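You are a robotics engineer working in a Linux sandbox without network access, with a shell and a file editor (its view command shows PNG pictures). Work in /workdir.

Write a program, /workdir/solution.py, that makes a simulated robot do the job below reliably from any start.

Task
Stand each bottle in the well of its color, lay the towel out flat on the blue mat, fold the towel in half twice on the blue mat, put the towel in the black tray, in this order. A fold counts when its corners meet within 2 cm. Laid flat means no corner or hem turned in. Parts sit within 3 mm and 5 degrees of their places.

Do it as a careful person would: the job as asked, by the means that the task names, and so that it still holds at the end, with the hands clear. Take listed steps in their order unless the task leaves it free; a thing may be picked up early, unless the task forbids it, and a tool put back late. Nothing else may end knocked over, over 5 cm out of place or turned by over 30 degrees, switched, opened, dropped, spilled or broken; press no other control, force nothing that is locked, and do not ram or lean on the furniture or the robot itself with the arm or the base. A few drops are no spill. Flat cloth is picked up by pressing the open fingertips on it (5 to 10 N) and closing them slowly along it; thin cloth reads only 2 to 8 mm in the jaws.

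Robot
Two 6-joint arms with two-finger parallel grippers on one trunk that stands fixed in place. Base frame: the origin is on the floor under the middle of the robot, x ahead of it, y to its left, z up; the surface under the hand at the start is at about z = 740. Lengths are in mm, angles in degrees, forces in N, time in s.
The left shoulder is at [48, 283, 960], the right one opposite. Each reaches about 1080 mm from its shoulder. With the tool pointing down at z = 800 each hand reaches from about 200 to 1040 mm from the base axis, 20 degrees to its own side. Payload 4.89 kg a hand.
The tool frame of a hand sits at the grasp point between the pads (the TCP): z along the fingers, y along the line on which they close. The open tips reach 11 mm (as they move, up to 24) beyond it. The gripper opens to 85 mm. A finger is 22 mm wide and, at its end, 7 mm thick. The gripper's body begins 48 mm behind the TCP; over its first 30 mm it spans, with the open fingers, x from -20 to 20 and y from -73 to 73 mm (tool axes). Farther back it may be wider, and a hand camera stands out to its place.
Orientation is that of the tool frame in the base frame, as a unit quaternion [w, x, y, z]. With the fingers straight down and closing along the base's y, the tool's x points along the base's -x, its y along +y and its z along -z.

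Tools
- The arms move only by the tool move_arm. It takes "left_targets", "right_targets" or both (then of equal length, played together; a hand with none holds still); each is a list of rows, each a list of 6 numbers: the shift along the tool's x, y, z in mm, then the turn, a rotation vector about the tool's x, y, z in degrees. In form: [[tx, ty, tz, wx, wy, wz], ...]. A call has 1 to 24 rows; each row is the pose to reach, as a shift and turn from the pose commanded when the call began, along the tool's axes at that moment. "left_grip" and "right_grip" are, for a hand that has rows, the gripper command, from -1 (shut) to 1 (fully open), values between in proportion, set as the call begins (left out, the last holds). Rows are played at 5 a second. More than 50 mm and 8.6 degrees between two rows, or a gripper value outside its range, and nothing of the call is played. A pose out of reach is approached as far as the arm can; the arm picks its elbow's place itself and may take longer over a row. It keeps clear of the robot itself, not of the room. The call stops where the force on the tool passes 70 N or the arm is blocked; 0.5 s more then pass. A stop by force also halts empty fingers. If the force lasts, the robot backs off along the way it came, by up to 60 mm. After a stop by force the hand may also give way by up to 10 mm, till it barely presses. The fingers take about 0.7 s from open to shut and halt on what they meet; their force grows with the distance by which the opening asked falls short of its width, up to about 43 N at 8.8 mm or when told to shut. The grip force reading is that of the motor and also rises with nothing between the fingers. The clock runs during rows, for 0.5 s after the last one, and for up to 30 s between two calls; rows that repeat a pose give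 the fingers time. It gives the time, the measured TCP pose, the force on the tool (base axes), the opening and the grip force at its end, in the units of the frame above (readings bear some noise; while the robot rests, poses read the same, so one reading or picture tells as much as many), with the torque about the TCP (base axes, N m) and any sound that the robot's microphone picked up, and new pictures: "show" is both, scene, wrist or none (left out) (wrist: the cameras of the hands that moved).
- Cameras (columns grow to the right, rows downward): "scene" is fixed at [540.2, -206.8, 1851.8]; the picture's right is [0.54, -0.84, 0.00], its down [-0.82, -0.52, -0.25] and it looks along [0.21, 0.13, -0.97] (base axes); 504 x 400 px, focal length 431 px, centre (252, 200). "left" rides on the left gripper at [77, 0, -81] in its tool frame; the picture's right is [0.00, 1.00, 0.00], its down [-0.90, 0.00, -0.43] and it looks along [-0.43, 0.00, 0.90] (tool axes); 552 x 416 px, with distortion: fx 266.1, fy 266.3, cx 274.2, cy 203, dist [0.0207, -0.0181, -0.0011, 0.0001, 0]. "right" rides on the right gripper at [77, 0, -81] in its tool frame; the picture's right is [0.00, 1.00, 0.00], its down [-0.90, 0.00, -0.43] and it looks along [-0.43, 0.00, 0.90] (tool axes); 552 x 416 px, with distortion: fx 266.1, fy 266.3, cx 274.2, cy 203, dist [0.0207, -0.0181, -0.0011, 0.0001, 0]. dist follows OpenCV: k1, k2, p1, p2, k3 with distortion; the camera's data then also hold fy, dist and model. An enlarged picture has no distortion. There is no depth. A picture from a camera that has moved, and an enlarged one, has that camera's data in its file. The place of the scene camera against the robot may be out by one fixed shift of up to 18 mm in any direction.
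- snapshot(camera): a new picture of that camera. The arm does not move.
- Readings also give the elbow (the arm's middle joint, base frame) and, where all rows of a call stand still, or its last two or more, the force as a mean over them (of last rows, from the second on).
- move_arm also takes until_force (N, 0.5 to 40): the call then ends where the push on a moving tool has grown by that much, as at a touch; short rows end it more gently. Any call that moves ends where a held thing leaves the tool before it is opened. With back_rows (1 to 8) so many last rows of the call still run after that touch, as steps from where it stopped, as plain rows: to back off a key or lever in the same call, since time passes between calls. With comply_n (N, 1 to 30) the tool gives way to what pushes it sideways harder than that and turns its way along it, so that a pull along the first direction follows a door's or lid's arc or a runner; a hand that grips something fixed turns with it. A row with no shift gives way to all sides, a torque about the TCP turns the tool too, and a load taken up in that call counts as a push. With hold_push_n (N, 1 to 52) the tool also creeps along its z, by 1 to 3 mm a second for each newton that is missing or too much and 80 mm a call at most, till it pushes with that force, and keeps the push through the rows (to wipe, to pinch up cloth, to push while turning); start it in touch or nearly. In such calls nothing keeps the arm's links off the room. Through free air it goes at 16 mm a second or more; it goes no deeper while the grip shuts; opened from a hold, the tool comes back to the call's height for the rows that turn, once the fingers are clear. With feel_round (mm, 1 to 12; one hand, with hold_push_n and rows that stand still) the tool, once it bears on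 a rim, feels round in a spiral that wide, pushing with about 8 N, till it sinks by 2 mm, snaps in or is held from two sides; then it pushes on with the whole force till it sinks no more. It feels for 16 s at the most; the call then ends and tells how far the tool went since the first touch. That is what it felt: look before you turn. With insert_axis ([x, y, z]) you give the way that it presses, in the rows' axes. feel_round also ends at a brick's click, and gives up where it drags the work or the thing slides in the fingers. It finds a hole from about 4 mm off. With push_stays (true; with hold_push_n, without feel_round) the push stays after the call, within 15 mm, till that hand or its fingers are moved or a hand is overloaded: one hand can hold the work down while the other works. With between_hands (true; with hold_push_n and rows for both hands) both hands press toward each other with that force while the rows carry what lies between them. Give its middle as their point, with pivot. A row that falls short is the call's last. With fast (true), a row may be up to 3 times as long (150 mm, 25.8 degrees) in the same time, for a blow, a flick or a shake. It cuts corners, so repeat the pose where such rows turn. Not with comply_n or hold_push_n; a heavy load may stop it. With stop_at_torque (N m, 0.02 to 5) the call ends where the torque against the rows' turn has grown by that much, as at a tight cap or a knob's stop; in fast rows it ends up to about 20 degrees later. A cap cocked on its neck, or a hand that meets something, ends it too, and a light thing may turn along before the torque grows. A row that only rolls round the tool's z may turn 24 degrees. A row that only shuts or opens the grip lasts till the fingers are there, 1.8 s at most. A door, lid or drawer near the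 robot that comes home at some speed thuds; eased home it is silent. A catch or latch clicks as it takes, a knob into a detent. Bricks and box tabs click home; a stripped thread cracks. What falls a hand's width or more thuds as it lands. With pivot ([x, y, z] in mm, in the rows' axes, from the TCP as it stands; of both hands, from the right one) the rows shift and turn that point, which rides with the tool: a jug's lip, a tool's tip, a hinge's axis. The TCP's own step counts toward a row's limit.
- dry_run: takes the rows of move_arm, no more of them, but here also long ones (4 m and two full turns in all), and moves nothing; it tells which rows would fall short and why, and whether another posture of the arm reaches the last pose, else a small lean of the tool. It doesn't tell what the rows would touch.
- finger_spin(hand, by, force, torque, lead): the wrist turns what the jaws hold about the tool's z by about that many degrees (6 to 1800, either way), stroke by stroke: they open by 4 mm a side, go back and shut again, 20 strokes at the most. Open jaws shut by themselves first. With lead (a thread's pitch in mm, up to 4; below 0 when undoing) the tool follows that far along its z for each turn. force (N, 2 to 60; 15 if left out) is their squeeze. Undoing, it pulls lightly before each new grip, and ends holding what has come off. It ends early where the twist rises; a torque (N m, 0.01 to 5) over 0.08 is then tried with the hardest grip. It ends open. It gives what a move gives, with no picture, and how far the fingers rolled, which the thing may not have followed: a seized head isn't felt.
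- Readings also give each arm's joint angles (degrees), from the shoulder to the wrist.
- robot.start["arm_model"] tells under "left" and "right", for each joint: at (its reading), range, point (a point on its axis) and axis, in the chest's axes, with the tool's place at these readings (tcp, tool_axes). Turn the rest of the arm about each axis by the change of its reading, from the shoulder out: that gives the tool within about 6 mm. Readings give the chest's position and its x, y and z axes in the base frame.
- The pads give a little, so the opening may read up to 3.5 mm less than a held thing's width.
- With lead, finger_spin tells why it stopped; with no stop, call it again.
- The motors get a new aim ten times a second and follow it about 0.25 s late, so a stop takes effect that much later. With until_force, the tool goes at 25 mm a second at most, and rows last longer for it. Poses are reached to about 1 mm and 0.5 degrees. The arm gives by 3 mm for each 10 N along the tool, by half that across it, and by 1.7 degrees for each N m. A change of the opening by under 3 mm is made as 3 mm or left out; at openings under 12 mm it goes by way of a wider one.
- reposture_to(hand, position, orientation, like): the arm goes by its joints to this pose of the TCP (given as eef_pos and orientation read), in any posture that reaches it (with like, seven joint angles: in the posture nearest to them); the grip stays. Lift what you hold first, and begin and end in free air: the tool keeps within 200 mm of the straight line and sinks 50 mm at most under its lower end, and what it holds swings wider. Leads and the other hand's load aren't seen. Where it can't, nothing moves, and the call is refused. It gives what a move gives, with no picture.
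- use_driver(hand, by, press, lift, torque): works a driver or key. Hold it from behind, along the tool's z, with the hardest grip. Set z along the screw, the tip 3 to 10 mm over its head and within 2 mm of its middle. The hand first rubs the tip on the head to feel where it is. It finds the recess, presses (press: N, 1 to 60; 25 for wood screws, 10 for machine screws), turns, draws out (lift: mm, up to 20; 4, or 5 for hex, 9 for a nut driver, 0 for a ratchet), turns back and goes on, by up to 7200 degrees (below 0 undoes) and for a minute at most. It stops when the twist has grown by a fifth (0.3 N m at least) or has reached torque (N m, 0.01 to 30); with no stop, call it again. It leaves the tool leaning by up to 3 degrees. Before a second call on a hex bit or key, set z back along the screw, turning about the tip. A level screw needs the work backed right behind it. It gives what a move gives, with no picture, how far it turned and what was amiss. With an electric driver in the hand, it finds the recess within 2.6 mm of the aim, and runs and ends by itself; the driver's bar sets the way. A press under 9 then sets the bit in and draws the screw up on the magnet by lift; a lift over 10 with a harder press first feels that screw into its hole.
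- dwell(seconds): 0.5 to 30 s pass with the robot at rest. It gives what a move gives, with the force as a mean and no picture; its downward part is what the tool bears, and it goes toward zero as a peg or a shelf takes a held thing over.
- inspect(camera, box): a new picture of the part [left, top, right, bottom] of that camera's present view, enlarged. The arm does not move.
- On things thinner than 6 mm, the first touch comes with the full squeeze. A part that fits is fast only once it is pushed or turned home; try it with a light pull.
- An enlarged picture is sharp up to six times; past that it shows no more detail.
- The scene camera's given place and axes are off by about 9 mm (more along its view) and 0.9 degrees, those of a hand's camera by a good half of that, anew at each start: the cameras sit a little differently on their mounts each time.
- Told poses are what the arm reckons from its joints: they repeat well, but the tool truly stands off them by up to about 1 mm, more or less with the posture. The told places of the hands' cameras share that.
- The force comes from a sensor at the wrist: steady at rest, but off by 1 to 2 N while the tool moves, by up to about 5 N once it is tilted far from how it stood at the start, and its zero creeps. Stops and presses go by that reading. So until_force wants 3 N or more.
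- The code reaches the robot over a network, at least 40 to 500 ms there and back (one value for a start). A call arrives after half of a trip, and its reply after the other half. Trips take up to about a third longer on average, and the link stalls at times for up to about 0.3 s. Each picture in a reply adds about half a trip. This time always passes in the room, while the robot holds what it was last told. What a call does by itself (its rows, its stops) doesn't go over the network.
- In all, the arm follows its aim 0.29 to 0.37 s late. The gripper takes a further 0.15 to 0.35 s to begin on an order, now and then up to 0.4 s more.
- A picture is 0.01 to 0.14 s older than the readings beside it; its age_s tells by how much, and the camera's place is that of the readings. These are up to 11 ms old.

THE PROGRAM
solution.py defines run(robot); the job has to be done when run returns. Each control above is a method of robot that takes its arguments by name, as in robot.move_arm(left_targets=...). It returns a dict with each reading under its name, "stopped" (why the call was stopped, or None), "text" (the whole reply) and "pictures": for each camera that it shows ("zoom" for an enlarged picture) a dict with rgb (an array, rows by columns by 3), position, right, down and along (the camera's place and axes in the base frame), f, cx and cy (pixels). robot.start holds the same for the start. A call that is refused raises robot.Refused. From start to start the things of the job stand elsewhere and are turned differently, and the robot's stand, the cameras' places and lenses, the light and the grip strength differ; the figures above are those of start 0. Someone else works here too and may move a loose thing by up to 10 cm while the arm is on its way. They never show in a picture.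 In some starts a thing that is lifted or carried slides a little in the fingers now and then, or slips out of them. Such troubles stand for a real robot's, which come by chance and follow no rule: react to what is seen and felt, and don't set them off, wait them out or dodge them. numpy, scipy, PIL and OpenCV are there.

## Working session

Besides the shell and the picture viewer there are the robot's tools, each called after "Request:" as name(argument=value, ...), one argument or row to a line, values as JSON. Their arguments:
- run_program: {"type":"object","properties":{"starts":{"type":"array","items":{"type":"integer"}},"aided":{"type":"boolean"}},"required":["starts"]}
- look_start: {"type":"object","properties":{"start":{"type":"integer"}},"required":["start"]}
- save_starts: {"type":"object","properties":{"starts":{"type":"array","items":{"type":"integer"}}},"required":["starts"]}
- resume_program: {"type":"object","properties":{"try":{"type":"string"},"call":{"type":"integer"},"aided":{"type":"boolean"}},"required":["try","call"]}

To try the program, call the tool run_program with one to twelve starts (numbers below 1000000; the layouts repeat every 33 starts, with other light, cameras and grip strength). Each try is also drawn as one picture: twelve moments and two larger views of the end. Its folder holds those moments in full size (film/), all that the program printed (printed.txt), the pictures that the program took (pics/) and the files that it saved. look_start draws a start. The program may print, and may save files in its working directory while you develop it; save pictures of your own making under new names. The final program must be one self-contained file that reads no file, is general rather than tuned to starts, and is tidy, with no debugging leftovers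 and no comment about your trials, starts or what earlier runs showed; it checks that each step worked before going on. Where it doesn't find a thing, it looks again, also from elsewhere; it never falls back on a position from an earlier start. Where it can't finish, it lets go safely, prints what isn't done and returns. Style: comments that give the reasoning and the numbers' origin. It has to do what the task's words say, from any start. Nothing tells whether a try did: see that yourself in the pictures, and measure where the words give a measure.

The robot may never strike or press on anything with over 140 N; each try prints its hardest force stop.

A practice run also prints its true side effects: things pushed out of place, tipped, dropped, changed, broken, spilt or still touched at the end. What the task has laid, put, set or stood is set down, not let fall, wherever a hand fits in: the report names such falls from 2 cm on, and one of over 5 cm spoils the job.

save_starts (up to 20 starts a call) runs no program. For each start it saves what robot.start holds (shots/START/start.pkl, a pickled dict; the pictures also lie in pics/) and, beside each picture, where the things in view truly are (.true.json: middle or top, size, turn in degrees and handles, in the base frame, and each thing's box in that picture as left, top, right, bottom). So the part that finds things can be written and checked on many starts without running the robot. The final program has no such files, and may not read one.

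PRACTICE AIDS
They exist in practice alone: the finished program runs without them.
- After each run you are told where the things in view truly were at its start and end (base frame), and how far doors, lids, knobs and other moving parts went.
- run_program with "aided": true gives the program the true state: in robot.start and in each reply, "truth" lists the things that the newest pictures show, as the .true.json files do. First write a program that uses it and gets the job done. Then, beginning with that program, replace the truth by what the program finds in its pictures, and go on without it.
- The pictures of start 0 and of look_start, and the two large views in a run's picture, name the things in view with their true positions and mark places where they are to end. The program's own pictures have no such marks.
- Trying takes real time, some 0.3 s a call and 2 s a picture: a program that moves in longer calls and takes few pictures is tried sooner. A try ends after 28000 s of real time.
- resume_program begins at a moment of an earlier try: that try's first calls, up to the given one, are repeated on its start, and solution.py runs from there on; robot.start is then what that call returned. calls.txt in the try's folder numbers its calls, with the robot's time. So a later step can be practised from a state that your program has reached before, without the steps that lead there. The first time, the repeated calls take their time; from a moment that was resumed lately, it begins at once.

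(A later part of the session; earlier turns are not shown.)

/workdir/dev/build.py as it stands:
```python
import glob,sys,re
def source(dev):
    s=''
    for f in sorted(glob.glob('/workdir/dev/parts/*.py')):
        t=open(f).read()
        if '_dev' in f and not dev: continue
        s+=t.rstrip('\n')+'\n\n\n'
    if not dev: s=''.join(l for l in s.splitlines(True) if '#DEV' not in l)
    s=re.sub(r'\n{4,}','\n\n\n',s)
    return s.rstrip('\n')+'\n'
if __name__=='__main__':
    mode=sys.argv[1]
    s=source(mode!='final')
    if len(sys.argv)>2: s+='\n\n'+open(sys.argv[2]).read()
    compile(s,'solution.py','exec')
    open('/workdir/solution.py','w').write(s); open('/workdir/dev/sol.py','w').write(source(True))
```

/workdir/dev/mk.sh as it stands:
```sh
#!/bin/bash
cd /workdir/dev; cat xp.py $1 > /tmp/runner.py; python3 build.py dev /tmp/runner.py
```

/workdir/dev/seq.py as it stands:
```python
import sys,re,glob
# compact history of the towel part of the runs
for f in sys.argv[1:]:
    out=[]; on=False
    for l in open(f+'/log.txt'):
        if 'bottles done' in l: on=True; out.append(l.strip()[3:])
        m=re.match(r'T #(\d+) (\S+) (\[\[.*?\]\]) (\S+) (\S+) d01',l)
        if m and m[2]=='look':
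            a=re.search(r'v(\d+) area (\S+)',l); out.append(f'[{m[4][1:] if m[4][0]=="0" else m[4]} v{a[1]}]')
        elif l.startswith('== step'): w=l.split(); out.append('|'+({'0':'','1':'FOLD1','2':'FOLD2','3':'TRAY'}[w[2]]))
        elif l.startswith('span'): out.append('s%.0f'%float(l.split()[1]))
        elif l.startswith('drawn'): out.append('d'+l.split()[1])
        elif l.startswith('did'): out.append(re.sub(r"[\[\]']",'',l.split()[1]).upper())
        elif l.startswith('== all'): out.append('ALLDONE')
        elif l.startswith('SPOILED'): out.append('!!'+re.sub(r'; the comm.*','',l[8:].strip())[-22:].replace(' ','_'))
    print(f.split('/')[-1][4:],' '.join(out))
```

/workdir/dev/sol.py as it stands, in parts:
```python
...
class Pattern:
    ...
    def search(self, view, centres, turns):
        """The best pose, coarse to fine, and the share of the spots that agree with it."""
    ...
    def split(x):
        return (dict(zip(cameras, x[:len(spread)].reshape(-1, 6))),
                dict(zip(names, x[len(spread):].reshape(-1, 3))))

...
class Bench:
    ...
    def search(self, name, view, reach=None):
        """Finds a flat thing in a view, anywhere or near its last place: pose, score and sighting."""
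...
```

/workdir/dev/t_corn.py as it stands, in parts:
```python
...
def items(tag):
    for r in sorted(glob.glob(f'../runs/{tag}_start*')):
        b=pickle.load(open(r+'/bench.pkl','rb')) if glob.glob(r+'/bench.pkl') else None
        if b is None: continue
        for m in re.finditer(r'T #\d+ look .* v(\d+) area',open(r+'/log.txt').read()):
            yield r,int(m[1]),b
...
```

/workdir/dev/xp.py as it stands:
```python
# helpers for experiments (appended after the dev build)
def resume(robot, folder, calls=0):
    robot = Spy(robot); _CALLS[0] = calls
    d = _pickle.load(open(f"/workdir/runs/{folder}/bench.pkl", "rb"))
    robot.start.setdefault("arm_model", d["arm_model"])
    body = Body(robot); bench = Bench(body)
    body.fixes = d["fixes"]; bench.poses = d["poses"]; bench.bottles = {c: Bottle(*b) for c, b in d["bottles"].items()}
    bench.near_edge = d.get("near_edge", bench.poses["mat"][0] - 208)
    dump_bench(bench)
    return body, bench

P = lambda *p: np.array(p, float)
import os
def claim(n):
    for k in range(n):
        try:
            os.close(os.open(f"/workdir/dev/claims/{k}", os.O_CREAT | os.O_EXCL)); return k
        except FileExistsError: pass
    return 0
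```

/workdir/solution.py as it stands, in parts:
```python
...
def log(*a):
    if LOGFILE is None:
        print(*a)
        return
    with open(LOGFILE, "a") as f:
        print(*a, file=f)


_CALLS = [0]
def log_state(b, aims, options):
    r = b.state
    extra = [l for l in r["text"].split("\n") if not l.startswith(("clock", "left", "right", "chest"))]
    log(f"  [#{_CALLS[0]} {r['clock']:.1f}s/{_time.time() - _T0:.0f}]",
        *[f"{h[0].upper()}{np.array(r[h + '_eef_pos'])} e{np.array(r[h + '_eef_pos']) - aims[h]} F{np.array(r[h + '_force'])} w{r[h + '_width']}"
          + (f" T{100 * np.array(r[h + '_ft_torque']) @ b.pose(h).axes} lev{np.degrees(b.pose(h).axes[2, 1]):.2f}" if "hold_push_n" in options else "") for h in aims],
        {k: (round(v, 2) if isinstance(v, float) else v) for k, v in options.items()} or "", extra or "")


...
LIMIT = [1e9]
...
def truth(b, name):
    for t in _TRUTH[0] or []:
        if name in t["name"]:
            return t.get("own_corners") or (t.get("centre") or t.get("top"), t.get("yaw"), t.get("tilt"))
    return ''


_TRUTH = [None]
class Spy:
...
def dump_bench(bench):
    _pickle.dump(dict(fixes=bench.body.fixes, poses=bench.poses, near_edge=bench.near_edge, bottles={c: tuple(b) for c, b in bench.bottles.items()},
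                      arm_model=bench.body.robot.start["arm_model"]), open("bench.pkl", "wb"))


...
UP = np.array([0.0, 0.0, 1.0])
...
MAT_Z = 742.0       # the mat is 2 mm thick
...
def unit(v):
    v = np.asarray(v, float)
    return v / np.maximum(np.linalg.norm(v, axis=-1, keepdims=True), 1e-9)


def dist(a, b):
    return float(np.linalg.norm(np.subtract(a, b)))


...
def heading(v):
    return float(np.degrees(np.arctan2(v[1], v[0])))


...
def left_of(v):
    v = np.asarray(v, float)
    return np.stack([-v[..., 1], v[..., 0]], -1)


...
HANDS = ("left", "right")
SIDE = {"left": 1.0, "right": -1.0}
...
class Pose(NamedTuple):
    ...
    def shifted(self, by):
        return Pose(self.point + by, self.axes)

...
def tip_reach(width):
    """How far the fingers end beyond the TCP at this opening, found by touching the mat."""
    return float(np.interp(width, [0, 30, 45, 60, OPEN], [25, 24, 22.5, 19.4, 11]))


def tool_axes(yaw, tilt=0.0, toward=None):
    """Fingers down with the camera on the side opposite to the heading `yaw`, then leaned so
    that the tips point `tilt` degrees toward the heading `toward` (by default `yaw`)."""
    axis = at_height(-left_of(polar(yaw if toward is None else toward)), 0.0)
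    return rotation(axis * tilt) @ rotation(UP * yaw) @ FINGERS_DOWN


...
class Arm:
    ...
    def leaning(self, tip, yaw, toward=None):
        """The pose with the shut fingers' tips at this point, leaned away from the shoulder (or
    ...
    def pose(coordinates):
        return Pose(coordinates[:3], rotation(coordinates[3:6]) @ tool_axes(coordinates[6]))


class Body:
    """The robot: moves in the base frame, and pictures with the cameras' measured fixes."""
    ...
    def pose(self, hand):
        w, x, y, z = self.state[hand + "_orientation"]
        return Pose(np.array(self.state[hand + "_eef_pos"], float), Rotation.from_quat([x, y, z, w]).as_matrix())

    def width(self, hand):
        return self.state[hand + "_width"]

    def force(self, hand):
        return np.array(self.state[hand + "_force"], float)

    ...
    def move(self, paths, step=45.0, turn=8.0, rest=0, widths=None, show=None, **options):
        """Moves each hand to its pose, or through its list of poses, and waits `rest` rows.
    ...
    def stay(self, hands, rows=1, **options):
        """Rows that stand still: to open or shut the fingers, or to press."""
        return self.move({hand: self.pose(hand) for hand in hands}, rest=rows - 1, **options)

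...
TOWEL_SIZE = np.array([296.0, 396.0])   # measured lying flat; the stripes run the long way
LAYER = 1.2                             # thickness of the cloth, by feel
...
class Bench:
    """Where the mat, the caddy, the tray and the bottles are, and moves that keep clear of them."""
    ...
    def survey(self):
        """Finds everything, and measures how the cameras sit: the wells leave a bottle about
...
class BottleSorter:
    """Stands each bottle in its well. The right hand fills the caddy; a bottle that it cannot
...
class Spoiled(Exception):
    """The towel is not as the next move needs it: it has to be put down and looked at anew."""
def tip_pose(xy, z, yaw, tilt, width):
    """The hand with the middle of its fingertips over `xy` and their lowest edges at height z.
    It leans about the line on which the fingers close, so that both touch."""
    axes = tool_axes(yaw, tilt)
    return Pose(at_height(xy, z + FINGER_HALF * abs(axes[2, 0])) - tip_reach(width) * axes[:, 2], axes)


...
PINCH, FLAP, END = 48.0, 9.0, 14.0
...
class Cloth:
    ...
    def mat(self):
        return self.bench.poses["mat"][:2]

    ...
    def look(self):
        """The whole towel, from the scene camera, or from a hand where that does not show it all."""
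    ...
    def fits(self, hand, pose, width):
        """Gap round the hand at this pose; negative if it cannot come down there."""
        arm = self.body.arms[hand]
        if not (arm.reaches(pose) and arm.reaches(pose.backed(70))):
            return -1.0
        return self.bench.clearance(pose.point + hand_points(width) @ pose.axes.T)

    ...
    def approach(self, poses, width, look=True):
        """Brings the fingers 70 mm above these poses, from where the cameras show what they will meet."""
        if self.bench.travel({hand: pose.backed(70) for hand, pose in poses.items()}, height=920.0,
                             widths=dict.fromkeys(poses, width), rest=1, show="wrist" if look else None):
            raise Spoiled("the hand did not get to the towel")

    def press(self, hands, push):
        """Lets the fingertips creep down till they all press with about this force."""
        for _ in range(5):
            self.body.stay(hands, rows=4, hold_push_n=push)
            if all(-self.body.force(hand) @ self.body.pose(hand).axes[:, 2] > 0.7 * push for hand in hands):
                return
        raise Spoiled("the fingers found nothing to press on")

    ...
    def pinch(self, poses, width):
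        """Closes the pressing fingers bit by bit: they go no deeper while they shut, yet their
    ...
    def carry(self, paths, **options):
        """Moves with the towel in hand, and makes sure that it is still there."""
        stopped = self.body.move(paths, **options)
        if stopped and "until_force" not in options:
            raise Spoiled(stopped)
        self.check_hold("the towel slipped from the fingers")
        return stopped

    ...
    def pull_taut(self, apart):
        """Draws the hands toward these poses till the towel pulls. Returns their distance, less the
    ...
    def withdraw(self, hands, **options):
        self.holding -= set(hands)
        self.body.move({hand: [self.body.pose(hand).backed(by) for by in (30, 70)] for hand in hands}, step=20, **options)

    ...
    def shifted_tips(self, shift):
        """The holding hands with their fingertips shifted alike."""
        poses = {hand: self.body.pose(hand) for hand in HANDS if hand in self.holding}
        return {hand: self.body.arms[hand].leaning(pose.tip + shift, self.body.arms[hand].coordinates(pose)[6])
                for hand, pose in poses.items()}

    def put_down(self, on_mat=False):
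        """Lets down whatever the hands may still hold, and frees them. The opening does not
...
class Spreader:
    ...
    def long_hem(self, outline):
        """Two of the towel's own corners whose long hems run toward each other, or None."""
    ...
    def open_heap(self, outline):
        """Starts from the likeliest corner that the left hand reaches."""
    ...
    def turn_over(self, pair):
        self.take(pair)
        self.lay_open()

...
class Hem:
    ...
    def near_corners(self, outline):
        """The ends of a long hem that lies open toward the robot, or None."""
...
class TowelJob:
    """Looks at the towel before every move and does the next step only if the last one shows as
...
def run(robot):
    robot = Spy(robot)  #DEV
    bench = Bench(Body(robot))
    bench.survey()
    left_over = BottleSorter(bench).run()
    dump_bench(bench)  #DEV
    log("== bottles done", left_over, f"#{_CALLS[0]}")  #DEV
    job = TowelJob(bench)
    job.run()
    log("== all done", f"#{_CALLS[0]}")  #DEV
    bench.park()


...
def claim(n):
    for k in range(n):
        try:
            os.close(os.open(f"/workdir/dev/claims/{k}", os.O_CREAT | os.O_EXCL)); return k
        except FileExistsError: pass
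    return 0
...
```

```bash
cd /workdir/dev; cat > r_land.py <<'EOF'
VARIANTS = [  # W, flap, tension, end of drag, lean, slide, back, mode
    (48, 9, 0, 22, 25, 8, 0, "press"), (48, 9, 7, 22, 25, 8, 0, "press"), (48, 9, 7, 40, 25, 16, 8, "press"), (48, 9, 0, 45, 25, 26, 18, "press"),
    (34, 6, 7, 30, 25, 10, 0, "press"), (34, 6, 0, 30, 25, 10, 0, "press"), (34, 0, 4, 18, 0, 0, 0, "air"), (34, 0, 4, 25, 25, 0, 0, "air"),
    (24, 3, 4, 20, 25, 0, 0, "air"), (48, 9, 7, 40, 38, 8, 0, "press"), (24, 6, 4, 30, 25, 8, 0, "press"), (40, 20, 5, 50, 25, 22, 12, "press")]

def true_corners():
    return np.array([t for t in _TRUTH[0] if t["name"] == "towel"][0]["own_corners"])

def sample(job, d, variant):
    W, flap, tension, h_end, lean, slide, back, mode = variant
    cloth, body = job.cloth, job.cloth.body
    c = true_corners()[:, :2]
    pairs = [(0, 3), (1, 2)] if dist(c[0], c[3]) > dist(c[0], c[1]) else [(0, 1), (2, 3)]
    pair = max(pairs, key=lambda p: d * (c[p[0], 0] + c[p[1], 0]))
    l, r = sorted((c[i] for i in pair), key=lambda p: -p[1])
    along = unit(l - r); inward = d * left_of(along)
    if dist(l, r) < 375 or along[1] < 0.9: raise Spoiled("no hem")
    poses = {h: tip_pose(p - SIDE[h] * END * along + (flap + W / 2) * inward, MAT_Z + LAYER, heading(along) - 180, 0, W) for h, p in (("left", l), ("right", r))}
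    if min(cloth.fits(h, p, W) for h, p in poses.items()) < 0: raise Spoiled("no fit")
    cloth.approach(poses, W, look=False); cloth.pinch(poses, W)
    log("pinched", body.width("left"), body.width("right"))
    hem_x = cloth.mat[0] + (-172 if d < 0 else 112)
    def at(span, s, z, lean=0.0):
        out = {}
        for h in HANDS:
            tip = np.array([hem_x - d * s, cloth.mat[1] + 12 + SIDE[h] * span / 2, MAT_Z + z])
            if lean:
                axes = tool_axes(-90, d * lean, 0.0)
                out[h] = Pose(tip + 8 * abs(axes[2, 1]) * UP - 25 * axes[:, 2], axes)
            else: out[h] = body.arms[h].leaning(tip, -90, toward=0.0)
        return out
    def way(*steps): return {h: [s[h] for s in steps] for h in HANDS}
    span = cloth.span() - 4
    cloth.carry(way(cloth.shifted_tips(40 * UP), at(span, 100, 160), at(span, 200, 290)), step=25, rest=2)
    span = cloth.pull_taut(way(at(410, 200, 290))) + tension
    deep = flap + W; hang = 296 - deep
    cloth.carry(way(at(span, 330, hang + 45)), step=22, rest=4)
    s0 = deep + 8
    steps = [at(span, 338, hang + 16), at(span, 330, hang - 7), at(span, 170, 88 + 57 - deep), at(span, s0 + 26, h_end + 16, lean / 2), at(span, s0, h_end, lean)]
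    cloth.carry(way(*steps), step=20, rest=1)
    log("tension", body.force("left"), body.force("right"))
    if mode == "press":
        cloth.carry(way(at(span, s0 + slide, 4, lean), at(span, s0 + slide, 3, 0), at(span, s0 + slide - back, 3, 0)), step=8, rest=1)
        cloth.press(HANDS, 5.0)
        for before, opening in itertools.pairwise(np.linspace(0, W + 4, int(np.ceil(W / 14)) + 1)):
            shift = np.array([-d * (before - opening) / 2, 0, tip_reach(opening) - tip_reach(before)])
            body.move({h: body.pose(h).shifted(shift) for h in HANDS}, rest=1, hold_push_n=5.0, widths=dict.fromkeys(HANDS, opening))
    else:
        body.stay(HANDS, rows=2, widths=dict.fromkeys(HANDS, 45.0))
    cloth.withdraw(HANDS)

def run(robot):
    robot = Spy(robot); LIMIT[0] = 3000
    bench = Bench(Body(robot)); bench.survey()
    BottleSorter(bench).run(); dump_bench(bench)
    log("== bottles done", "", f"#{_CALLS[0]}")
    job = TowelJob(bench); k = claim(12); d = None
    try:
        while True:
            try:
                o = job.cloth.look()
                if d is None:
                    if job.hem.near_corners(o) and o.area > 0.7 * TOWEL_SIZE.prod(): d = -1
                    else:
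                        log("== step 0 x"); pair = job.spreader.long_hem(o)
                        if pair and o.area > 0.7 * TOWEL_SIZE.prod(): job.spreader.turn_over(pair); log("did turn")
                        else: job.spreader.open_heap(o); log("did heap")
                        continue
                log("VARIANT", k % 12, d); k += 1
                sample(job, d, VARIANTS[(k - 1) % 12]); d = -d
                log("SAMPLED")
            except Spoiled as e:
                log("SPOILED", e); job.cloth.put_down()
                if str(e) in ("no hem", "no fit"):
                    k -= 1
                    try:
                        if d < 0: job.spreader.open_heap(o); log("did heap")
                    except Spoiled: job.cloth.put_down()
                d = None
    except DevStop: pass
EOF
rm -f claims/*; ./mk.sh r_land.py; python3 -c "import ast;ast.parse(open('/workdir/solution.py').read())"; cat t_fake.py | head -40
```

```text
from fake import *
import fake, vv, sys
vv.log=lambda *a:None; vv.keep_view=lambda v,p,b:setattr(v,'number',0)
H=TOWEL_SIZE/2
for mat in ((815,-15),(815,85),(815,-115),(865,-115)):
    print(mat); m=np.array(mat,float)
    f,body,bench=setup(mat); job=TowelJob(bench); c,sp,he,fo=job.cloth,job.spreader,job.hem,job.folder
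    def attempt(name,fn):
        try: fn()
        except Spoiled as e: print('   SPOILED',name,e); c.put_down()
        report(f,bench,name)
    for xs in ((-40,8,3),(30,8,-3)):
        f.shape=[(np.r_[m+xs[:2],xs[2]],-H,H)]; f.spans=[310]
        o=c.look(); attempt('turn',lambda:sp.turn_over(sp.long_hem(o)))
    f.shape=[(np.r_[m+(-14,12),2],-H,H)]
    o=c.look(); print('   flat',he.is_flat(o),he.sides(o.four_corners())); attempt('smooth',lambda:he.smooth(o))
    attempt('lay',lambda:he.lay_flat(he.near_corners(o)))
    attempt('fold1',lambda:he.fold(o))
    f.shape=[(np.r_[m+(-14,12),1],-H,H*[0,1])]
    vv.ledge=lambda *a:10.0
    o=c.look(); print('   half',fo.is_half(o),o.box()); attempt('fold2',lambda:fo.fold(o))
    f.shape=[(np.r_[m+(-14,-50),1],H*[-1,0],H*[0,1])]
    o=c.look(); print('   quarter',fo.is_quarter(o),o.box()); attempt('tray',lambda:fo.put_in_tray(o))
    f.shape=[(np.r_[placed([-74,99],bench.poses['tray']),10],H*[0,-1],H*[1,0])]
    print('   in tray',fo.is_in_tray())
    o=c.look(); attempt('fetch',lambda:sp.open_heap(o))
    # heap -> cone -> triangle
    f.shape=[(np.r_[m+(40,330),40],-H,H*[0.1,-0.1])]
    o=c.look()
    def look2(look=c.look):
        t=body.pose('left').tip[:2]; r=body.pose('right').tip[:2]
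        if c.holding=={'left'}: f.shape=[(np.r_[t+(0,-450),45]+np.r_[turned(H,45),0],-H,H*[-0.2,-0.2])]
        if len(c.holding)==2: f.shape=[(np.r_[r+(205,290),-38]-np.r_[turned(H,-38),0],H*[0,-0.8],H)]
        return look()
    c.look=look2; f.spans=[444,310]
    attempt('unfold',lambda:sp.open_heap(o))
```

```bash
cd /workdir/dev; sed -i 's/(-172 if d < 0 else 112)/(-186 if d < 0 else 112)/; s/LIMIT\[0\] = 3000/LIMIT[0] = 2700/' r_land.py; rm -f claims/*; ./mk.sh r_land.py
```

```text
(no output)
```

Request:
run_program(
  starts=[0,1,2,3,4,5,6,9,10,11,12,13],
  aided=true,
)

```text
start 0: the program ran to its end; ended at 1057 s after 384 calls; force stops 0; side effects: none; picture: runs/043_start0/film.png
truly, at the start (base frame, mm): color wheel caddy middle [679.0, -420.0, 758.0], turned 174.0 degrees; white squeeze bottle middle [763.0, 25.0, 798.0], turned 161.0 degrees; red squeeze bottle middle [891.0, -103.0, 798.0], turned -124.0 degrees; orange squeeze bottle middle [690.0, -121.0, 798.0], turned 110.0 degrees; yellow squeeze bottle middle [929.0, 96.0, 798.0], turned 71.0 degrees; green squeeze bottle middle [799.0, 85.0, 798.0], turned 108.0 degrees; blue squeeze bottle middle [785.0, -202.0, 798.0], turned -51.0 degrees; purple squeeze bottle middle [769.0, -78.0, 798.0], turned 33.0 degrees; towel middle [829.0, 377.0, 761.0], its own corners [[791.0, 335.0, 741.0], [929.0, 346.0, 754.0], [869.0, 404.0, 753.0], [686.0, 426.0, 741.0]], 27% lying open; blue mat top [815.0, -15.0, 742.0], turned -90.0 degrees; linen tray top [910.0, -429.0, 744.0], turned -101.0 degrees
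truly, at the end (base frame, mm): color wheel caddy middle [679.0, -420.0, 758.0], turned 174.0 degrees; white squeeze bottle middle [680.0, -420.0, 804.0], turned 159.0 degrees; red squeeze bottle middle [647.0, -464.0, 804.0], turned -65.0 degrees; orange squeeze bottle middle [625.0, -415.0, 804.0], turned 109.0 degrees; yellow squeeze bottle middle [656.0, -370.0, 804.0], turned -32.0 degrees; green squeeze bottle middle [712.0, -377.0, 804.0], turned 103.0 degrees; blue squeeze bottle middle [734.0, -426.0, 804.0], turned -51.0 degrees; purple squeeze bottle middle [702.0, -471.0, 804.0], turned -12.0 degrees; towel middle [775.0, 2.0, 744.0], its own corners [[641.0, -198.0, 744.0], [923.0, -192.0, 743.0], [917.0, 202.0, 747.0], [646.0, 161.0, 743.0]], 97% lying open; blue mat top [815.0, -15.0, 742.0], turned -90.0 degrees; linen tray top [910.0, -429.0, 744.0], turned -101.0 degrees

start 1: the program ran to its end; ended at 1034 s after 406 calls; force stops 0; side effects: none; picture: runs/043_start1/film.png
truly, at the start (base frame, mm): color wheel caddy middle [723.0, -368.0, 758.0], turned 89.0 degrees; white squeeze bottle middle [771.0, 6.0, 798.0], turned -98.0 degrees; red squeeze bottle middle [864.0, -176.0, 798.0], turned -167.0 degrees; orange squeeze bottle middle [879.0, 90.0, 798.0], turned -173.0 degrees; yellow squeeze bottle middle [725.0, -118.0, 798.0], turned -20.0 degrees; green squeeze bottle middle [675.0, -195.0, 798.0], turned -89.0 degrees; blue squeeze bottle middle [861.0, -99.0, 798.0], turned -84.0 degrees; purple squeeze bottle middle [785.0, -135.0, 798.0], turned 167.0 degrees; towel middle [798.0, 367.0, 760.0], its own corners [[776.0, 340.0, 741.0], [904.0, 348.0, 751.0], [845.0, 394.0, 756.0], [673.0, 427.0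, 741.0]], 27% lying open; blue mat top [815.0, -15.0, 742.0], turned -90.0 degrees; linen tray top [944.0, -385.0, 744.0], turned -87.0 degrees
truly, at the end (base frame, mm): color wheel caddy middle [723.0, -368.0, 758.0], turned 89.0 degrees; white squeeze bottle middle [723.0, -368.0, 804.0], turned -98.0 degrees; red squeeze bottle middle [676.0, -340.0, 804.0], turned 173.0 degrees; orange squeeze bottle middle [723.0, -313.0, 804.0], turned 108.0 degrees; yellow squeeze bottle middle [771.0, -342.0, 804.0], turned -20.0 degrees; green squeeze bottle middle [771.0, -396.0, 804.0], turned -69.0 degrees; blue squeeze bottle middle [721.0, -423.0, 804.0], turned -144.0 degrees; purple squeeze bottle middle [675.0, -395.0, 804.0], turned -158.0 degrees; towel middle [765.0, -3.0, 745.0], its own corners [[624.0, -200.0, 743.0], [904.0, -195.0, 743.0], [904.0, 193.0, 743.0], [624.0, 195.0, 743.0]], 93% lying open; blue mat top [815.0, -15.0, 742.0], turned -90.0 degrees; linen tray top [944.0, -385.0, 744.0], turned -87.0 degrees

start 2: the program ran to its end; ended at 1134 s after 465 calls; force stops 0; side effects: none; picture: runs/043_start2/film.png
truly, at the start (base frame, mm): color wheel caddy middle [690.0, -366.0, 758.0], turned 178.0 degrees; white squeeze bottle middle [859.0, -111.0, 798.0], turned 165.0 degrees; red squeeze bottle middle [760.0, -115.0, 798.0], turned 153.0 degrees; orange squeeze bottle middle [933.0, 46.0, 798.0], turned 43.0 degrees; yellow squeeze bottle middle [804.0, -26.0, 798.0], turned -64.0 degrees; green squeeze bottle middle [799.0, 82.0, 798.0], turned -109.0 degrees; blue squeeze bottle middle [729.0, 30.0, 798.0], turned 82.0 degrees; purple squeeze bottle middle [662.0, -106.0, 798.0], turned -164.0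 degrees; towel middle [852.0, 342.0, 762.0], its own corners [[831.0, 327.0, 741.0], [929.0, 234.0, 758.0], [930.0, 335.0, 754.0], [761.0, 457.0, 741.0]], 27% lying open; blue mat top [815.0, -15.0, 742.0], turned -90.0 degrees; linen tray top [903.0, -422.0, 744.0], turned -94.0 degrees
truly, at the end (base frame, mm): color wheel caddy middle [691.0, -366.0, 758.0], turned 178.0 degrees; white squeeze bottle middle [690.0, -366.0, 804.0], turned 163.0 degrees; red squeeze bottle middle [661.0, -412.0, 804.0], turned -149.0 degrees; orange squeeze bottle middle [635.0, -364.0, 804.0], turned 43.0 degrees; yellow squeeze bottle middle [664.0, -317.0, 804.0], turned -104.0 degrees; green squeeze bottle middle [719.0, -318.0, 804.0], turned 98.0 degrees; blue squeeze bottle middle [746.0, -369.0, 804.0], turned 82.0 degrees; purple squeeze bottle middle [717.0, -415.0, 804.0], turned 156.0 degrees; towel middle [785.0, -5.0, 747.0], its own corners [[650.0, -204.0, 748.0], [897.0, -197.0, 743.0], [917.0, 188.0, 743.0], [651.0, 192.0, 753.0]], 85% lying open; blue mat top [815.0, -15.0, 742.0], turned -90.0 degrees; linen tray top [903.0, -422.0, 744.0], turned -94.0 degrees

start 3: the program ran to its end; ended at 1009 s after 400 calls; force stops 0; side effects: drop towel is still touched; picture: runs/043_start3/film.png
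truly, at the start (base frame, mm): color wheel caddy middle [710.0, -389.0, 758.0], turned -174.0 degrees; white squeeze bottle middle [932.0, 129.0, 798.0], turned -58.0 degrees; red squeeze bottle middle [789.0, -11.0, 798.0], turned 36.0 degrees; orange squeeze bottle middle [715.0, -142.0, 798.0], turned 64.0 degrees; yellow squeeze bottle middle [794.0, -77.0, 798.0], turned 123.0 degrees; green squeeze bottle middle [928.0, 43.0, 798.0], turned 68.0 degrees; blue squeeze bottle middle [794.0, 66.0, 798.0], turned -152.0 degrees; purple squeeze bottle middle [652.0, -159.0, 798.0], turned -11.0 degrees; towel middle [890.0, 364.0, 759.0], its own corners [[856.0, 343.0, 751.0], [952.0, 255.0, 756.0], [1015.0, 427.0, 758.0], [798.0, 493.0, 741.0]], 30% lying open; blue mat top [815.0, -15.0, 742.0], turned -90.0 degrees; linen tray top [956.0, -417.0, 744.0], turned -98.0 degrees
truly, at the end (base frame, mm): color wheel caddy middle [710.0, -389.0, 758.0], turned -174.0 degrees; white squeeze bottle middle [710.0, -388.0, 804.0], turned -58.0 degrees; red squeeze bottle middle [688.0, -440.0, 804.0], turned 91.0 degrees; orange squeeze bottle middle [656.0, -396.0, 804.0], turned 79.0 degrees; yellow squeeze bottle middle [679.0, -345.0, 804.0], turned 168.0 degrees; green squeeze bottle middle [732.0, -339.0, 804.0], turned 53.0 degrees; blue squeeze bottle middle [765.0, -384.0, 804.0], turned -147.0 degrees; purple squeeze bottle middle [743.0, -433.0, 804.0], turned -31.0 degrees; towel middle [755.0, 191.0, 750.0], its own corners [[785.0, 418.0, 750.0], [841.0, 197.0, 748.0], [751.0, -20.0, 750.0], [796.0, 42.0, 743.0]], 40% lying open; blue mat top [815.0, -15.0, 742.0], turned -90.0 degrees; linen tray top [956.0, -417.0, 744.0], turned -98.0 degrees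; leaflet middle [1152.0, 0.0, 873.0], turned -90.0 degrees

start 4: the program ran to its end; ended at 1048 s after 411 calls; force stops 0; side effects: none; picture: runs/043_start4/film.png
truly, at the start (base frame, mm): color wheel caddy middle [693.0, -436.0, 758.0], turned 88.0 degrees; white squeeze bottle middle [701.0, -139.0, 798.0], turned 84.0 degrees; red squeeze bottle middle [766.0, 0.0, 798.0], turned -154.0 degrees; orange squeeze bottle middle [904.0, 131.0, 798.0], turned 166.0 degrees; yellow squeeze bottle middle [815.0, -135.0, 798.0], turned 47.0 degrees; green squeeze bottle middle [756.0, 160.0, 798.0], turned 78.0 degrees; blue squeeze bottle middle [678.0, 102.0, 798.0], turned -140.0 degrees; purple squeeze bottle middle [701.0, -197.0, 798.0], turned 146.0 degrees; towel middle [806.0, 361.0, 760.0], its own corners [[756.0, 321.0, 741.0], [879.0, 249.0, 758.0], [842.0, 353.0, 770.0], [731.0, 487.0, 741.0]], 28% lying open; blue mat top [815.0, -15.0, 742.0], turned -90.0 degrees; linen tray top [954.0, -403.0, 744.0], turned -85.0 degrees; black tray middle [954.0, -403.0, 752.0], turned -85.0 degrees
truly, at the end (base frame, mm): color wheel caddy middle [693.0, -436.0, 758.0], turned 88.0 degrees; white squeeze bottle middle [693.0, -436.0, 804.0], turned 83.0 degrees; red squeeze bottle middle [646.0, -407.0, 804.0], turned -164.0 degrees; orange squeeze bottle middle [695.0, -381.0, 804.0], turned -144.0 degrees; yellow squeeze bottle middle [742.0, -410.0, 804.0], turned 47.0 degrees; green squeeze bottle middle [740.0, -465.0, 804.0], turned 102.0 degrees; blue squeeze bottle middle [692.0, -491.0, 804.0], turned -65.0 degrees; purple squeeze bottle middle [645.0, -461.0, 804.0], turned -179.0 degrees; towel middle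 [779.0, -4.0, 745.0], its own corners [[661.0, -201.0, 743.0], [914.0, -202.0, 743.0], [914.0, 195.0, 743.0], [677.0, 188.0, 743.0]], 84% lying open; blue mat top [815.0, -15.0, 742.0], turned -90.0 degrees; linen tray top [954.0, -403.0, 744.0], turned -85.0 degrees

start 5: the program ran to its end; ended at 1019 s after 375 calls; force stops 0; side effects: drop towel is still touched; picture: runs/043_start5/film.png
truly, at the start (base frame, mm): color wheel caddy middle [695.0, -408.0, 758.0], turned -2.0 degrees; white squeeze bottle middle [820.0, -8.0, 798.0], turned 113.0 degrees; red squeeze bottle middle [689.0, -5.0, 798.0], turned 55.0 degrees; orange squeeze bottle middle [919.0, 44.0, 798.0], turned 146.0 degrees; yellow squeeze bottle middle [777.0, -130.0, 798.0], turned -28.0 degrees; green squeeze bottle middle [698.0, -209.0, 798.0], turned -144.0 degrees; blue squeeze bottle middle [895.0, -192.0, 798.0], turned -36.0 degrees; purple squeeze bottle middle [766.0, 95.0, 798.0], turned 118.0 degrees; towel middle [831.0, 358.0, 758.0], its own corners [[804.0, 334.0, 741.0], [924.0, 279.0, 760.0], [873.0, 384.0, 762.0], [700.0, 447.0, 741.0]], 30% lying open; blue mat top [815.0, -15.0, 742.0], turned -90.0 degrees; linen tray top [938.0, -395.0, 744.0], turned -94.0 degrees
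truly, at the end (base frame, mm): color wheel caddy middle [695.0, -408.0, 758.0], turned -2.0 degrees; white squeeze bottle middle [696.0, -409.0, 804.0], turned 113.0 degrees; red squeeze bottle middle [724.0, -361.0, 804.0], turned 110.0 degrees; orange squeeze bottle middle [751.0, -410.0, 804.0], turned 146.0 degrees; yellow squeeze bottle middle [722.0, -458.0, 804.0], turned -58.0 degrees; green squeeze bottle middle [666.0, -456.0, 804.0], turned -155.0 degrees; blue squeeze bottle middle [640.0, -406.0, 804.0], turned -32.0 degrees; purple squeeze bottle middle [669.0, -359.0, 804.0], turned 68.0 degrees; towel middle [712.0, 65.0, 748.0], its own corners [[665.0, -162.0, 758.0], [822.0, -19.0, 769.0], [654.0, 312.0, 741.0], [855.0, 142.0, 743.0]], 53% lying open; blue mat top [815.0, -15.0, 742.0], turned -90.0 degrees; linen tray top [938.0, -395.0, 744.0], turned -94.0 degrees; leaflet middle [1146.0, 7.0, 873.0], turned -85.0 degrees; black tray middle [938.0, -395.0, 752.0], turned -94.0 degrees

start 6: the program ran to its end; ended at 1044 s after 374 calls; force stops 0; side effects: none; picture: runs/043_start6/film.png
truly, at the start (base frame, mm): color wheel caddy middle [690.0, -405.0, 758.0], turned 20.0 degrees; white squeeze bottle middle [710.0, 31.0, 798.0], turned -84.0 degrees; red squeeze bottle middle [873.0, -92.0, 798.0], turned -60.0 degrees; orange squeeze bottle middle [803.0, -39.0, 798.0], turned 178.0 degrees; yellow squeeze bottle middle [661.0, -163.0, 798.0], turned -113.0 degrees; green squeeze bottle middle [782.0, -185.0, 798.0], turned 141.0 degrees; blue squeeze bottle middle [910.0, -33.0, 798.0], turned -14.0 degrees; purple squeeze bottle middle [907.0, 31.0, 798.0], turned 125.0 degrees; towel middle [850.0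, 327.0, 759.0], its own corners [[832.0, 312.0, 746.0], [934.0, 236.0, 760.0], [895.0, 340.0, 762.0], [785.0, 448.0, 741.0]], 28% lying open; blue mat top [815.0, -15.0, 742.0], turned -90.0 degrees; linen tray top [927.0, -408.0, 744.0], turned -86.0 degrees; black tray middle [927.0, -408.0, 752.0], turned -86.0 degrees
truly, at the end (base frame, mm): color wheel caddy middle [690.0, -405.0, 758.0], turned 20.0 degrees; white squeeze bottle middle [690.0, -405.0, 804.0], turned -84.0 degrees; red squeeze bottle middle [701.0, -350.0, 804.0], turned -124.0 degrees; orange squeeze bottle middle [742.0, -387.0, 804.0], turned -162.0 degrees; yellow squeeze bottle middle [733.0, -441.0, 804.0], turned -117.0 degrees; green squeeze bottle middle [680.0, -459.0, 804.0], turned 151.0 degrees; blue squeeze bottle middle [639.0, -424.0, 804.0], turned 11.0 degrees; purple squeeze bottle middle [649.0, -369.0, 804.0], turned 59.0 degrees; towel middle [792.0, -1.0, 745.0], its own corners [[646.0, -194.0, 743.0], [934.0, -195.0, 745.0], [933.0, 197.0, 743.0], [644.0, 191.0, 743.0]], 95% lying open; blue mat top [815.0, -15.0, 742.0], turned -90.0 degrees; linen tray top [927.0, -408.0, 744.0], turned -86.0 degrees

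start 9: the program ran to its end; ended at 1127 s after 405 calls; force stops 0; side effects: none; picture: runs/043_start9/film.png
truly, at the start (base frame, mm): color wheel caddy middle [721.0, -391.0, 758.0], turned -92.0 degrees; white squeeze bottle middle [831.0, -99.0, 798.0], turned 65.0 degrees; red squeeze bottle middle [638.0, -69.0, 798.0], turned 61.0 degrees; orange squeeze bottle middle [720.0, -184.0, 798.0], turned 61.0 degrees; yellow squeeze bottle middle [852.0, 0.0, 798.0], turned -179.0 degrees; green squeeze bottle middle [693.0, 76.0, 798.0], turned -117.0 degrees; blue squeeze bottle middle [775.0, 137.0, 798.0], turned -41.0 degrees; purple squeeze bottle middle [713.0, -97.0, 798.0], turned 95.0 degrees; towel middle [777.0, 366.0, 761.0], its own corners [[734.0, 341.0, 741.0], [851.0, 258.0, 759.0], [852.0, 363.0, 744.0], [698.0, 460.0, 741.0]], 25% lying open; blue mat top [815.0, -15.0, 742.0], turned -90.0 degrees; linen tray top [932.0, -390.0, 744.0], turned -90.0 degrees; black tray middle [932.0, -390.0, 752.0], turned -90.0 degrees
truly, at the end (base frame, mm): color wheel caddy middle [721.0, -391.0, 758.0], turned -92.0 degrees; white squeeze bottle middle [722.0, -392.0, 804.0], turned 69.0 degrees; red squeeze bottle middle [767.0, -420.0, 804.0], turned 51.0 degrees; orange squeeze bottle middle [718.0, -446.0, 804.0], turned -3.0 degrees; yellow squeeze bottle middle [672.0, -418.0, 804.0], turned -179.0 degrees; green squeeze bottle middle [674.0, -362.0, 804.0], turned -122.0 degrees; blue squeeze bottle middle [722.0, -336.0, 804.0], turned -112.0 degrees; purple squeeze bottle middle [769.0, -364.0, 804.0], turned 162.0 degrees; towel middle [780.0, -4.0, 746.0], its own corners [[924.0, 189.0, 743.0], [683.0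, 191.0, 743.0], [675.0, -199.0, 743.0], [907.0, -205.0, 743.0]], 83% lying open; blue mat top [815.0, -15.0, 742.0], turned -90.0 degrees; linen tray top [932.0, -390.0, 744.0], turned -90.0 degrees

start 10: the program ran to its end; ended at 993 s after 395 calls; force stops 0; side effects: none; picture: runs/043_start10/film.png
truly, at the start (base frame, mm): color wheel caddy middle [697.0, -379.0, 758.0], turned -12.0 degrees; white squeeze bottle middle [735.0, -35.0, 798.0], turned -141.0 degrees; red squeeze bottle middle [655.0, -185.0, 798.0], turned 75.0 degrees; orange squeeze bottle middle [669.0, 60.0, 798.0], turned -150.0 degrees; yellow squeeze bottle middle [822.0, 56.0, 798.0], turned -75.0 degrees; green squeeze bottle middle [934.0, 105.0, 798.0], turned -31.0 degrees; blue squeeze bottle middle [632.0, -15.0, 798.0], turned 62.0 degrees; purple squeeze bottle middle [921.0, -139.0, 798.0], turned 57.0 degrees; towel middle [752.0, 317.0, 762.0], its own corners [[711.0, 265.0, 747.0], [834.0, 234.0, 763.0], [795.0, 325.0, 767.0], [633.0, 419.0, 741.0]], 26% lying open; blue mat top [815.0, -15.0, 742.0], turned -90.0 degrees; linen tray top [944.0, -391.0, 744.0], turned -87.0 degrees
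truly, at the end (base frame, mm): color wheel caddy middle [697.0, -379.0, 758.0], turned -12.0 degrees; white squeeze bottle middle [697.0, -378.0, 804.0], turned -140.0 degrees; red squeeze bottle middle [734.0, -339.0, 804.0], turned 129.0 degrees; orange squeeze bottle middle [751.0, -392.0, 804.0], turned -149.0 degrees; yellow squeeze bottle middle [715.0, -432.0, 804.0], turned -20.0 degrees; green squeeze bottle middle [661.0, -420.0, 804.0], turned -6.0 degrees; blue squeeze bottle middle [643.0, -367.0, 804.0], turned 62.0 degrees; purple squeeze bottle middle [680.0, -326.0, 804.0], turned 7.0 degrees; towel middle [785.0, -1.0, 746.0], its own corners [[649.0, -202.0, 745.0], [910.0, -192.0, 743.0], [909.0, 194.0, 743.0], [647.0, 195.0, 743.0]], 87% lying open; blue mat top [815.0, -15.0, 742.0], turned -90.0 degrees; linen tray top [944.0, -391.0, 744.0], turned -87.0 degrees

start 11: the program ran to its end; ended at 996 s after 357 calls; force stops 0; side effects: none; picture: runs/043_start11/film.png
truly, at the start (base frame, mm): color wheel caddy middle [702.0, -361.0, 758.0], turned 177.0 degrees; white squeeze bottle middle [962.0, -4.0, 798.0], turned 103.0 degrees; red squeeze bottle middle [921.0, -77.0, 798.0], turned 145.0 degrees; orange squeeze bottle middle [737.0, -36.0, 798.0], turned -82.0 degrees; yellow squeeze bottle middle [744.0, -187.0, 798.0], turned -107.0 degrees; green squeeze bottle middle [833.0, 16.0, 798.0], turned 41.0 degrees; blue squeeze bottle middle [846.0, 98.0, 798.0], turned -76.0 degrees; purple squeeze bottle middle [665.0, -50.0, 798.0], turned -145.0 degrees; towel middle [840.0, 364.0, 763.0], its own corners [[789.0, 339.0, 741.0], [916.0, 265.0, 760.0], [915.0, 353.0, 753.0], [754.0, 469.0,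 742.0]], 25% lying open; blue mat top [815.0, -15.0, 742.0], turned -90.0 degrees; linen tray top [925.0, -419.0, 744.0], turned -87.0 degrees; black tray middle [925.0, -419.0, 752.0], turned -87.0 degrees
truly, at the end (base frame, mm): color wheel caddy middle [702.0, -361.0, 758.0], turned 177.0 degrees; white squeeze bottle middle [703.0, -361.0, 804.0], turned 104.0 degrees; red squeeze bottle middle [672.0, -407.0, 804.0], turned -140.0 degrees; orange squeeze bottle middle [646.0, -359.0, 804.0], turned -82.0 degrees; yellow squeeze bottle middle [678.0, -312.0, 804.0], turned -137.0 degrees; green squeeze bottle middle [733.0, -315.0, 804.0], turned 21.0 degrees; blue squeeze bottle middle [757.0, -362.0, 804.0], turned 104.0 degrees; purple squeeze bottle middle [728.0, -410.0, 804.0], turned 176.0 degrees; towel middle [767.0, -7.0, 745.0], its own corners [[885.0, 190.0, 744.0], [655.0, 189.0, 749.0], [612.0, -193.0, 742.0], [899.0, -193.0, 743.0]], 90% lying open; blue mat top [815.0, -15.0, 742.0], turned -90.0 degrees; linen tray top [925.0, -419.0, 744.0], turned -87.0 degrees

start 12: the program ran to its end; ended at 1010 s after 396 calls; force stops 0; side effects: drop towel is still touched; picture: runs/043_start12/film.png
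truly, at the start (base frame, mm): color wheel caddy middle [693.0, -364.0, 758.0], turned 13.0 degrees; white squeeze bottle middle [786.0, 2.0, 798.0], turned 166.0 degrees; red squeeze bottle middle [925.0, 39.0, 798.0], turned 22.0 degrees; orange squeeze bottle middle [830.0, -162.0, 798.0], turned 179.0 degrees; yellow squeeze bottle middle [913.0, -148.0, 798.0], turned 59.0 degrees; green squeeze bottle middle [679.0, 35.0, 798.0], turned 78.0 degrees; blue squeeze bottle middle [773.0, -81.0, 798.0], turned 124.0 degrees; purple squeeze bottle middle [910.0, -52.0, 798.0], turned -178.0 degrees; towel middle [826.0, 359.0, 760.0], its own corners [[809.0, 337.0, 753.0], [912.0, 256.0, 758.0], [873.0, 362.0, 758.0], [728.0, 466.0, 741.0]], 27% lying open; blue mat top [815.0, -15.0, 742.0], turned -90.0 degrees; linen tray top [925.0, -398.0, 744.0], turned -96.0 degrees; black tray middle [925.0, -398.0, 752.0], turned -96.0 degrees
truly, at the end (base frame, mm): color wheel caddy middle [693.0, -364.0, 758.0], turned 13.0 degrees; white squeeze bottle middle [693.0, -364.0, 804.0], turned 166.0 degrees; red squeeze bottle middle [708.0, -312.0, 804.0], turned 92.0 degrees; orange squeeze bottle middle [747.0, -352.0, 804.0], turned -160.0 degrees; yellow squeeze bottle middle [731.0, -404.0, 804.0], turned 59.0 degrees; green squeeze bottle middle [677.0, -416.0, 804.0], turned 63.0 degrees; blue squeeze bottle middle [640.0, -377.0, 804.0], turned 134.0 degrees; purple squeeze bottle middle [656.0, -324.0, 804.0], turned 147.0 degrees; towel middle [773.0, 194.0, 749.0], its own corners [[819.0, -31.0, 746.0], [816.0, 61.0, 743.0], [777.0, 443.0, 770.0], [773.0, 206.0, 743.0]], 43% lying open; blue mat top [815.0, -15.0, 742.0], turned -90.0 degrees; linen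 tray top [925.0, -398.0, 744.0], turned -96.0 degrees

start 13: the program ran to its end; ended at 972 s after 362 calls; force stops 0; side effects: drop towel is still touched; picture: runs/043_start13/film.png
truly, at the start (base frame, mm): color wheel caddy middle [715.0, -364.0, 758.0], turned -87.0 degrees; white squeeze bottle middle [792.0, 119.0, 798.0], turned 56.0 degrees; red squeeze bottle middle [926.0, -163.0, 798.0], turned -82.0 degrees; orange squeeze bottle middle [667.0, -130.0, 798.0], turned 169.0 degrees; yellow squeeze bottle middle [863.0, -182.0, 798.0], turned 123.0 degrees; green squeeze bottle middle [731.0, -86.0, 798.0], turned -28.0 degrees; blue squeeze bottle middle [804.0, -134.0, 798.0], turned 7.0 degrees; purple squeeze bottle middle [816.0, -29.0, 798.0], turned -48.0 degrees; towel middle [821.0, 361.0, 760.0], its own corners [[782.0, 351.0, 741.0], [885.0, 255.0, 755.0], [876.0, 363.0, 761.0], [720.0, 483.0, 741.0]], 29% lying open; blue mat top [815.0, -15.0, 742.0], turned -90.0 degrees; linen tray top [949.0, -397.0, 744.0], turned -96.0 degrees; black tray middle [949.0, -397.0, 752.0], turned -96.0 degrees
truly, at the end (base frame, mm): color wheel caddy middle [715.0, -364.0, 758.0], turned -87.0 degrees; white squeeze bottle middle [715.0, -364.0, 804.0], turned 56.0 degrees; red squeeze bottle middle [763.0, -388.0, 804.0], turned -92.0 degrees; orange squeeze bottle middle [718.0, -418.0, 804.0], turned 114.0 degrees; yellow squeeze bottle middle [668.0, -393.0, 804.0], turned 123.0 degrees; green squeeze bottle middle [666.0, -337.0, 804.0], turned -17.0 degrees; blue squeeze bottle middle [712.0, -308.0, 804.0], turned -48.0 degrees; purple squeeze bottle middle [760.0, -334.0, 804.0], turned -18.0 degrees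; towel middle [698.0, 70.0, 753.0], its own corners [[645.0, -132.0, 752.0], [764.0, -34.0, 743.0], [658.0, 309.0, 741.0], [844.0, 152.0, 743.0]], 43% lying open; blue mat top [815.0, -15.0, 742.0], turned -90.0 degrees; linen tray top [949.0, -397.0, 744.0], turned -96.0 degrees; black tray middle [949.0, -397.0, 752.0], turned -96.0 degrees
```

```bash
cd /workdir/dev; cat > land_stats.py <<'EOF'
import re,glob,sys,collections
R=collections.defaultdict(list)
for f in sorted(glob.glob(f'../runs/{sys.argv[1]}_start*')):
    v=None; done=False
    for l in open(f+'/log.txt'):
        if l.startswith('VARIANT'): v=tuple(map(int,l.split()[1:3])); done=False
        elif l.startswith('SPOILED') and v:
            if not l[8:].startswith('no '): R[v[0]].append('X'+l.split()[-1][:4])
            v=None
        elif l.startswith('SAMPLED'): done=True
        elif done and v and ' look ' in l and l.startswith('T '):
            m=re.search(r'\]\] (\S+) .* v(\d+) area (\S+) open \S+ \[.*?\] \[.*?\] \[\s*(\S+)',l)
            R[v[0]].append(f"{'nf'[v[1]>0]}{float(m[1])*100:.0f}/{float(m[4]):.0f}"+(f"({f.split('start')[1]}:{m[2]})" if len(sys.argv)>2 else '')); v=None
for k in sorted(R): print(k,' '.join(R[k]))
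EOF
python3 land_stats.py 043 1; python3 seq.py ../runs/043_start* | sed 's/\[[.0-9]* v[0-9]*\]//g; s/  */ /g' | cut -c1-330
```

```text
0 n93/266(0:79) n92/267(1:47) n94/265(1:84) n95/264(10:83) f78/222(12:70) n89/242(2:116) n92/259(4:64) n95/267(5:72) f94/273(9:81)
1 f96/285(0:81) f92/266(1:49) f92/255(10:85) n90/249(12:72) f96/276(2:118) f97/286(4:66) f95/271(5:74) n94/270(6:50) n93/259(9:83)
2 n85/225(0:83) n86/245(1:51) n87/247(10:87) f79/225(12:74) n88/256(13:53) n91/265(2:120) n90/261(4:68) n88/243(5:76) f86/243(6:52) f90/261(9:85)
3 f86/242(0:85) f83/243(1:53) n88/248(11:85) n87/246(12:76) f86/250(13:55) f86/242(4:70) f85/247(5:78) n80/222(6:54) n82/225(9:87)
4 Xnoth Xnoth f94/269(11:87) Xnoth Xnoth Xone Xnoth Xnoth Xnoth Xone
5 Xone Xone Xnoth Xnoth n91/266(12:80) Xnoth Xnoth Xnoth Xnoth Xnoth
6 n94/266(0:91) n96/272(1:68) Xnoth Xnoth n98/284(12:54) Xnoth Xnoth Xone Xnoth n84/248(6:60) n92/259(9:93)
7 Xnoth Xone Xone Xone f99/280(12:56) n40/118(13:72) n91/268(3:78) Xone Xfing Xnoth Xnoth
8 Xone Xone Xnoth Xnoth Xnoth Xnoth Xone Xnoth Xnoth
9 n91/257(1:74) n92/259(10:73) n86/246(12:60) n82/231(3:82) n90/257(4:54) n96/270(4:86) n89/246(5:62) n87/256(6:75) n86/250(9:71)
10 Xnoth Xone Xone Xnoth Xnoth Xnoth Xnoth Xnoth Xnoth Xnoth
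11 Xone Xnoth Xnoth n74/207(12:68) Xone Xone Xnoth Xnoth Xnoth n82/227(9:79)
start0 bottles done #90 | d406 d401 d435 s421 s349 HEAP !!gers_closed_on_nothing !!ld_thing_left_the_tool | d443 s445 s366 HEAP s367 s363 s368 s369 !!gers_closed_on_nothing !!ld_thing_left_the_tool s368 !!gers_closed_on_nothing s367
start1 bottles done #64 | d484 s480 s375 HEAP s371 s362 s367 s372 !!gers_closed_on_nothing !!ld_thing_left_the_tool | d441 s451 s367 HEAP s369 !!ld_thing_left_the_tool !!ld_thing_left_the_tool s363 !!ld_thing_left_the_tool | s370 TURN !!gers_closed_on_nothing s364 s364
start10 bottles done #78 | d432 s443 s362 HEAP !!gers_closed_on_nothing | d426 s440 s340 HEAP !!ld_thing_left_the_tool | d439 s453 s371 HEAP !!ld_thing_left_the_tool s368 !!ld_thing_left_the_tool | s368 TURN !!gers_closed_on_nothing s366 s366 s370 s371
start11 bottles done #73 | d415 d417 d453 s479 s370 HEAP | s375 TURN | d426 s420 s333 HEAP | d454 s456 s368 HEAP | !!gers_closed_on_nothing | s367 TURN s365 s360 !!gers_closed_on_nothing !!gers_closed_on_nothing !!ld_thing_left_the_tool
start12 bottles done #74 | d413 d431 s471 s365 HEAP !!gers_closed_on_nothing s363 s362 !!gers_closed_on_nothing s362 !!gers_closed_on_nothing | s369 TURN s374 s365 s367 s366 s366 !!gers_closed_on_nothing s385 !!gers_closed_on_nothing |
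start13 bottles done #68 | d427 s452 !!ipped_from_the_fingers | d440 s458 s369 HEAP s365 s365 !!gers_closed_on_nothing !!gers_closed_on_nothing !!gers_closed_on_nothing | d438 s448 s369 HEAP s372 !!no_hem | d408 d460 s445 s328 HEAP | d433 s443
start2 bottles done #173 | d395 d449 s478 s370 HEAP !!ld_thing_left_the_tool | d419 d421 !!ld_thing_left_the_tool | !!ld_thing_left_the_tool | d387 d380 d446 s455 s374 HEAP s367 s363 s366 s370
start3 bottles done #83 | d458 s454 s378 HEAP !!ld_thing_left_the_tool | d436 s448 s366 HEAP !!gers_closed_on_nothing !!ld_thing_left_the_tool | !!ld_thing_left_the_tool | d443 s445 s366 HEAP s359 !!gers_closed_on_nothing s355 !!gers_closed_on_nothing | d444 s453 s368 HEAP !!ld_thing_left_the_tool | d428
start4 bottles done #76 | d389 d440 s470 s367 HEAP !!gers_closed_on_nothing s368 !!gers_closed_on_nothing | s369 TURN !!gers_closed_on_nothing s364 s365 s365 s367 !!gers_closed_on_nothing !!gers_closed_on_nothing !!gers_closed_on_nothing !!ld_thing_left_the_tool !!gers_closed_on_nothing | s371 TURN s367 !!gers_closed_on_nothing 
start5 bottles done #75 | d432 s443 s369 HEAP !!ipped_from_the_fingers | d467 s475 s369 HEAP !!ld_thing_left_the_tool s361 !!gers_closed_on_nothing | s371 TURN !!gers_closed_on_nothing s365 s366 s354 s369 !!gers_closed_on_nothing | d435 s466 
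start6 bottles done #67 | d407 d437 s447 s368 HEAP s366 s360 s369 !!gers_closed_on_nothing !!gers_closed_on_nothing s355 !!gers_closed_on_nothing | d441 s442 s338 HEAP !!gers_closed_on_nothing s370 !!gers_closed_on_nothing | s360 TURN !!gers_closed_on_nothing s365
start9 bottles done #92 | d421 d434 s446 s369 HEAP s370 !!gers_closed_on_nothing | s366 TURN s370 s364 s366 s366 s369 !!ld_thing_left_the_tool !!gers_closed_on_nothing s358 !!gers_closed_on_nothing | s366 TURN !!gers_closed_on_nothing s367
```

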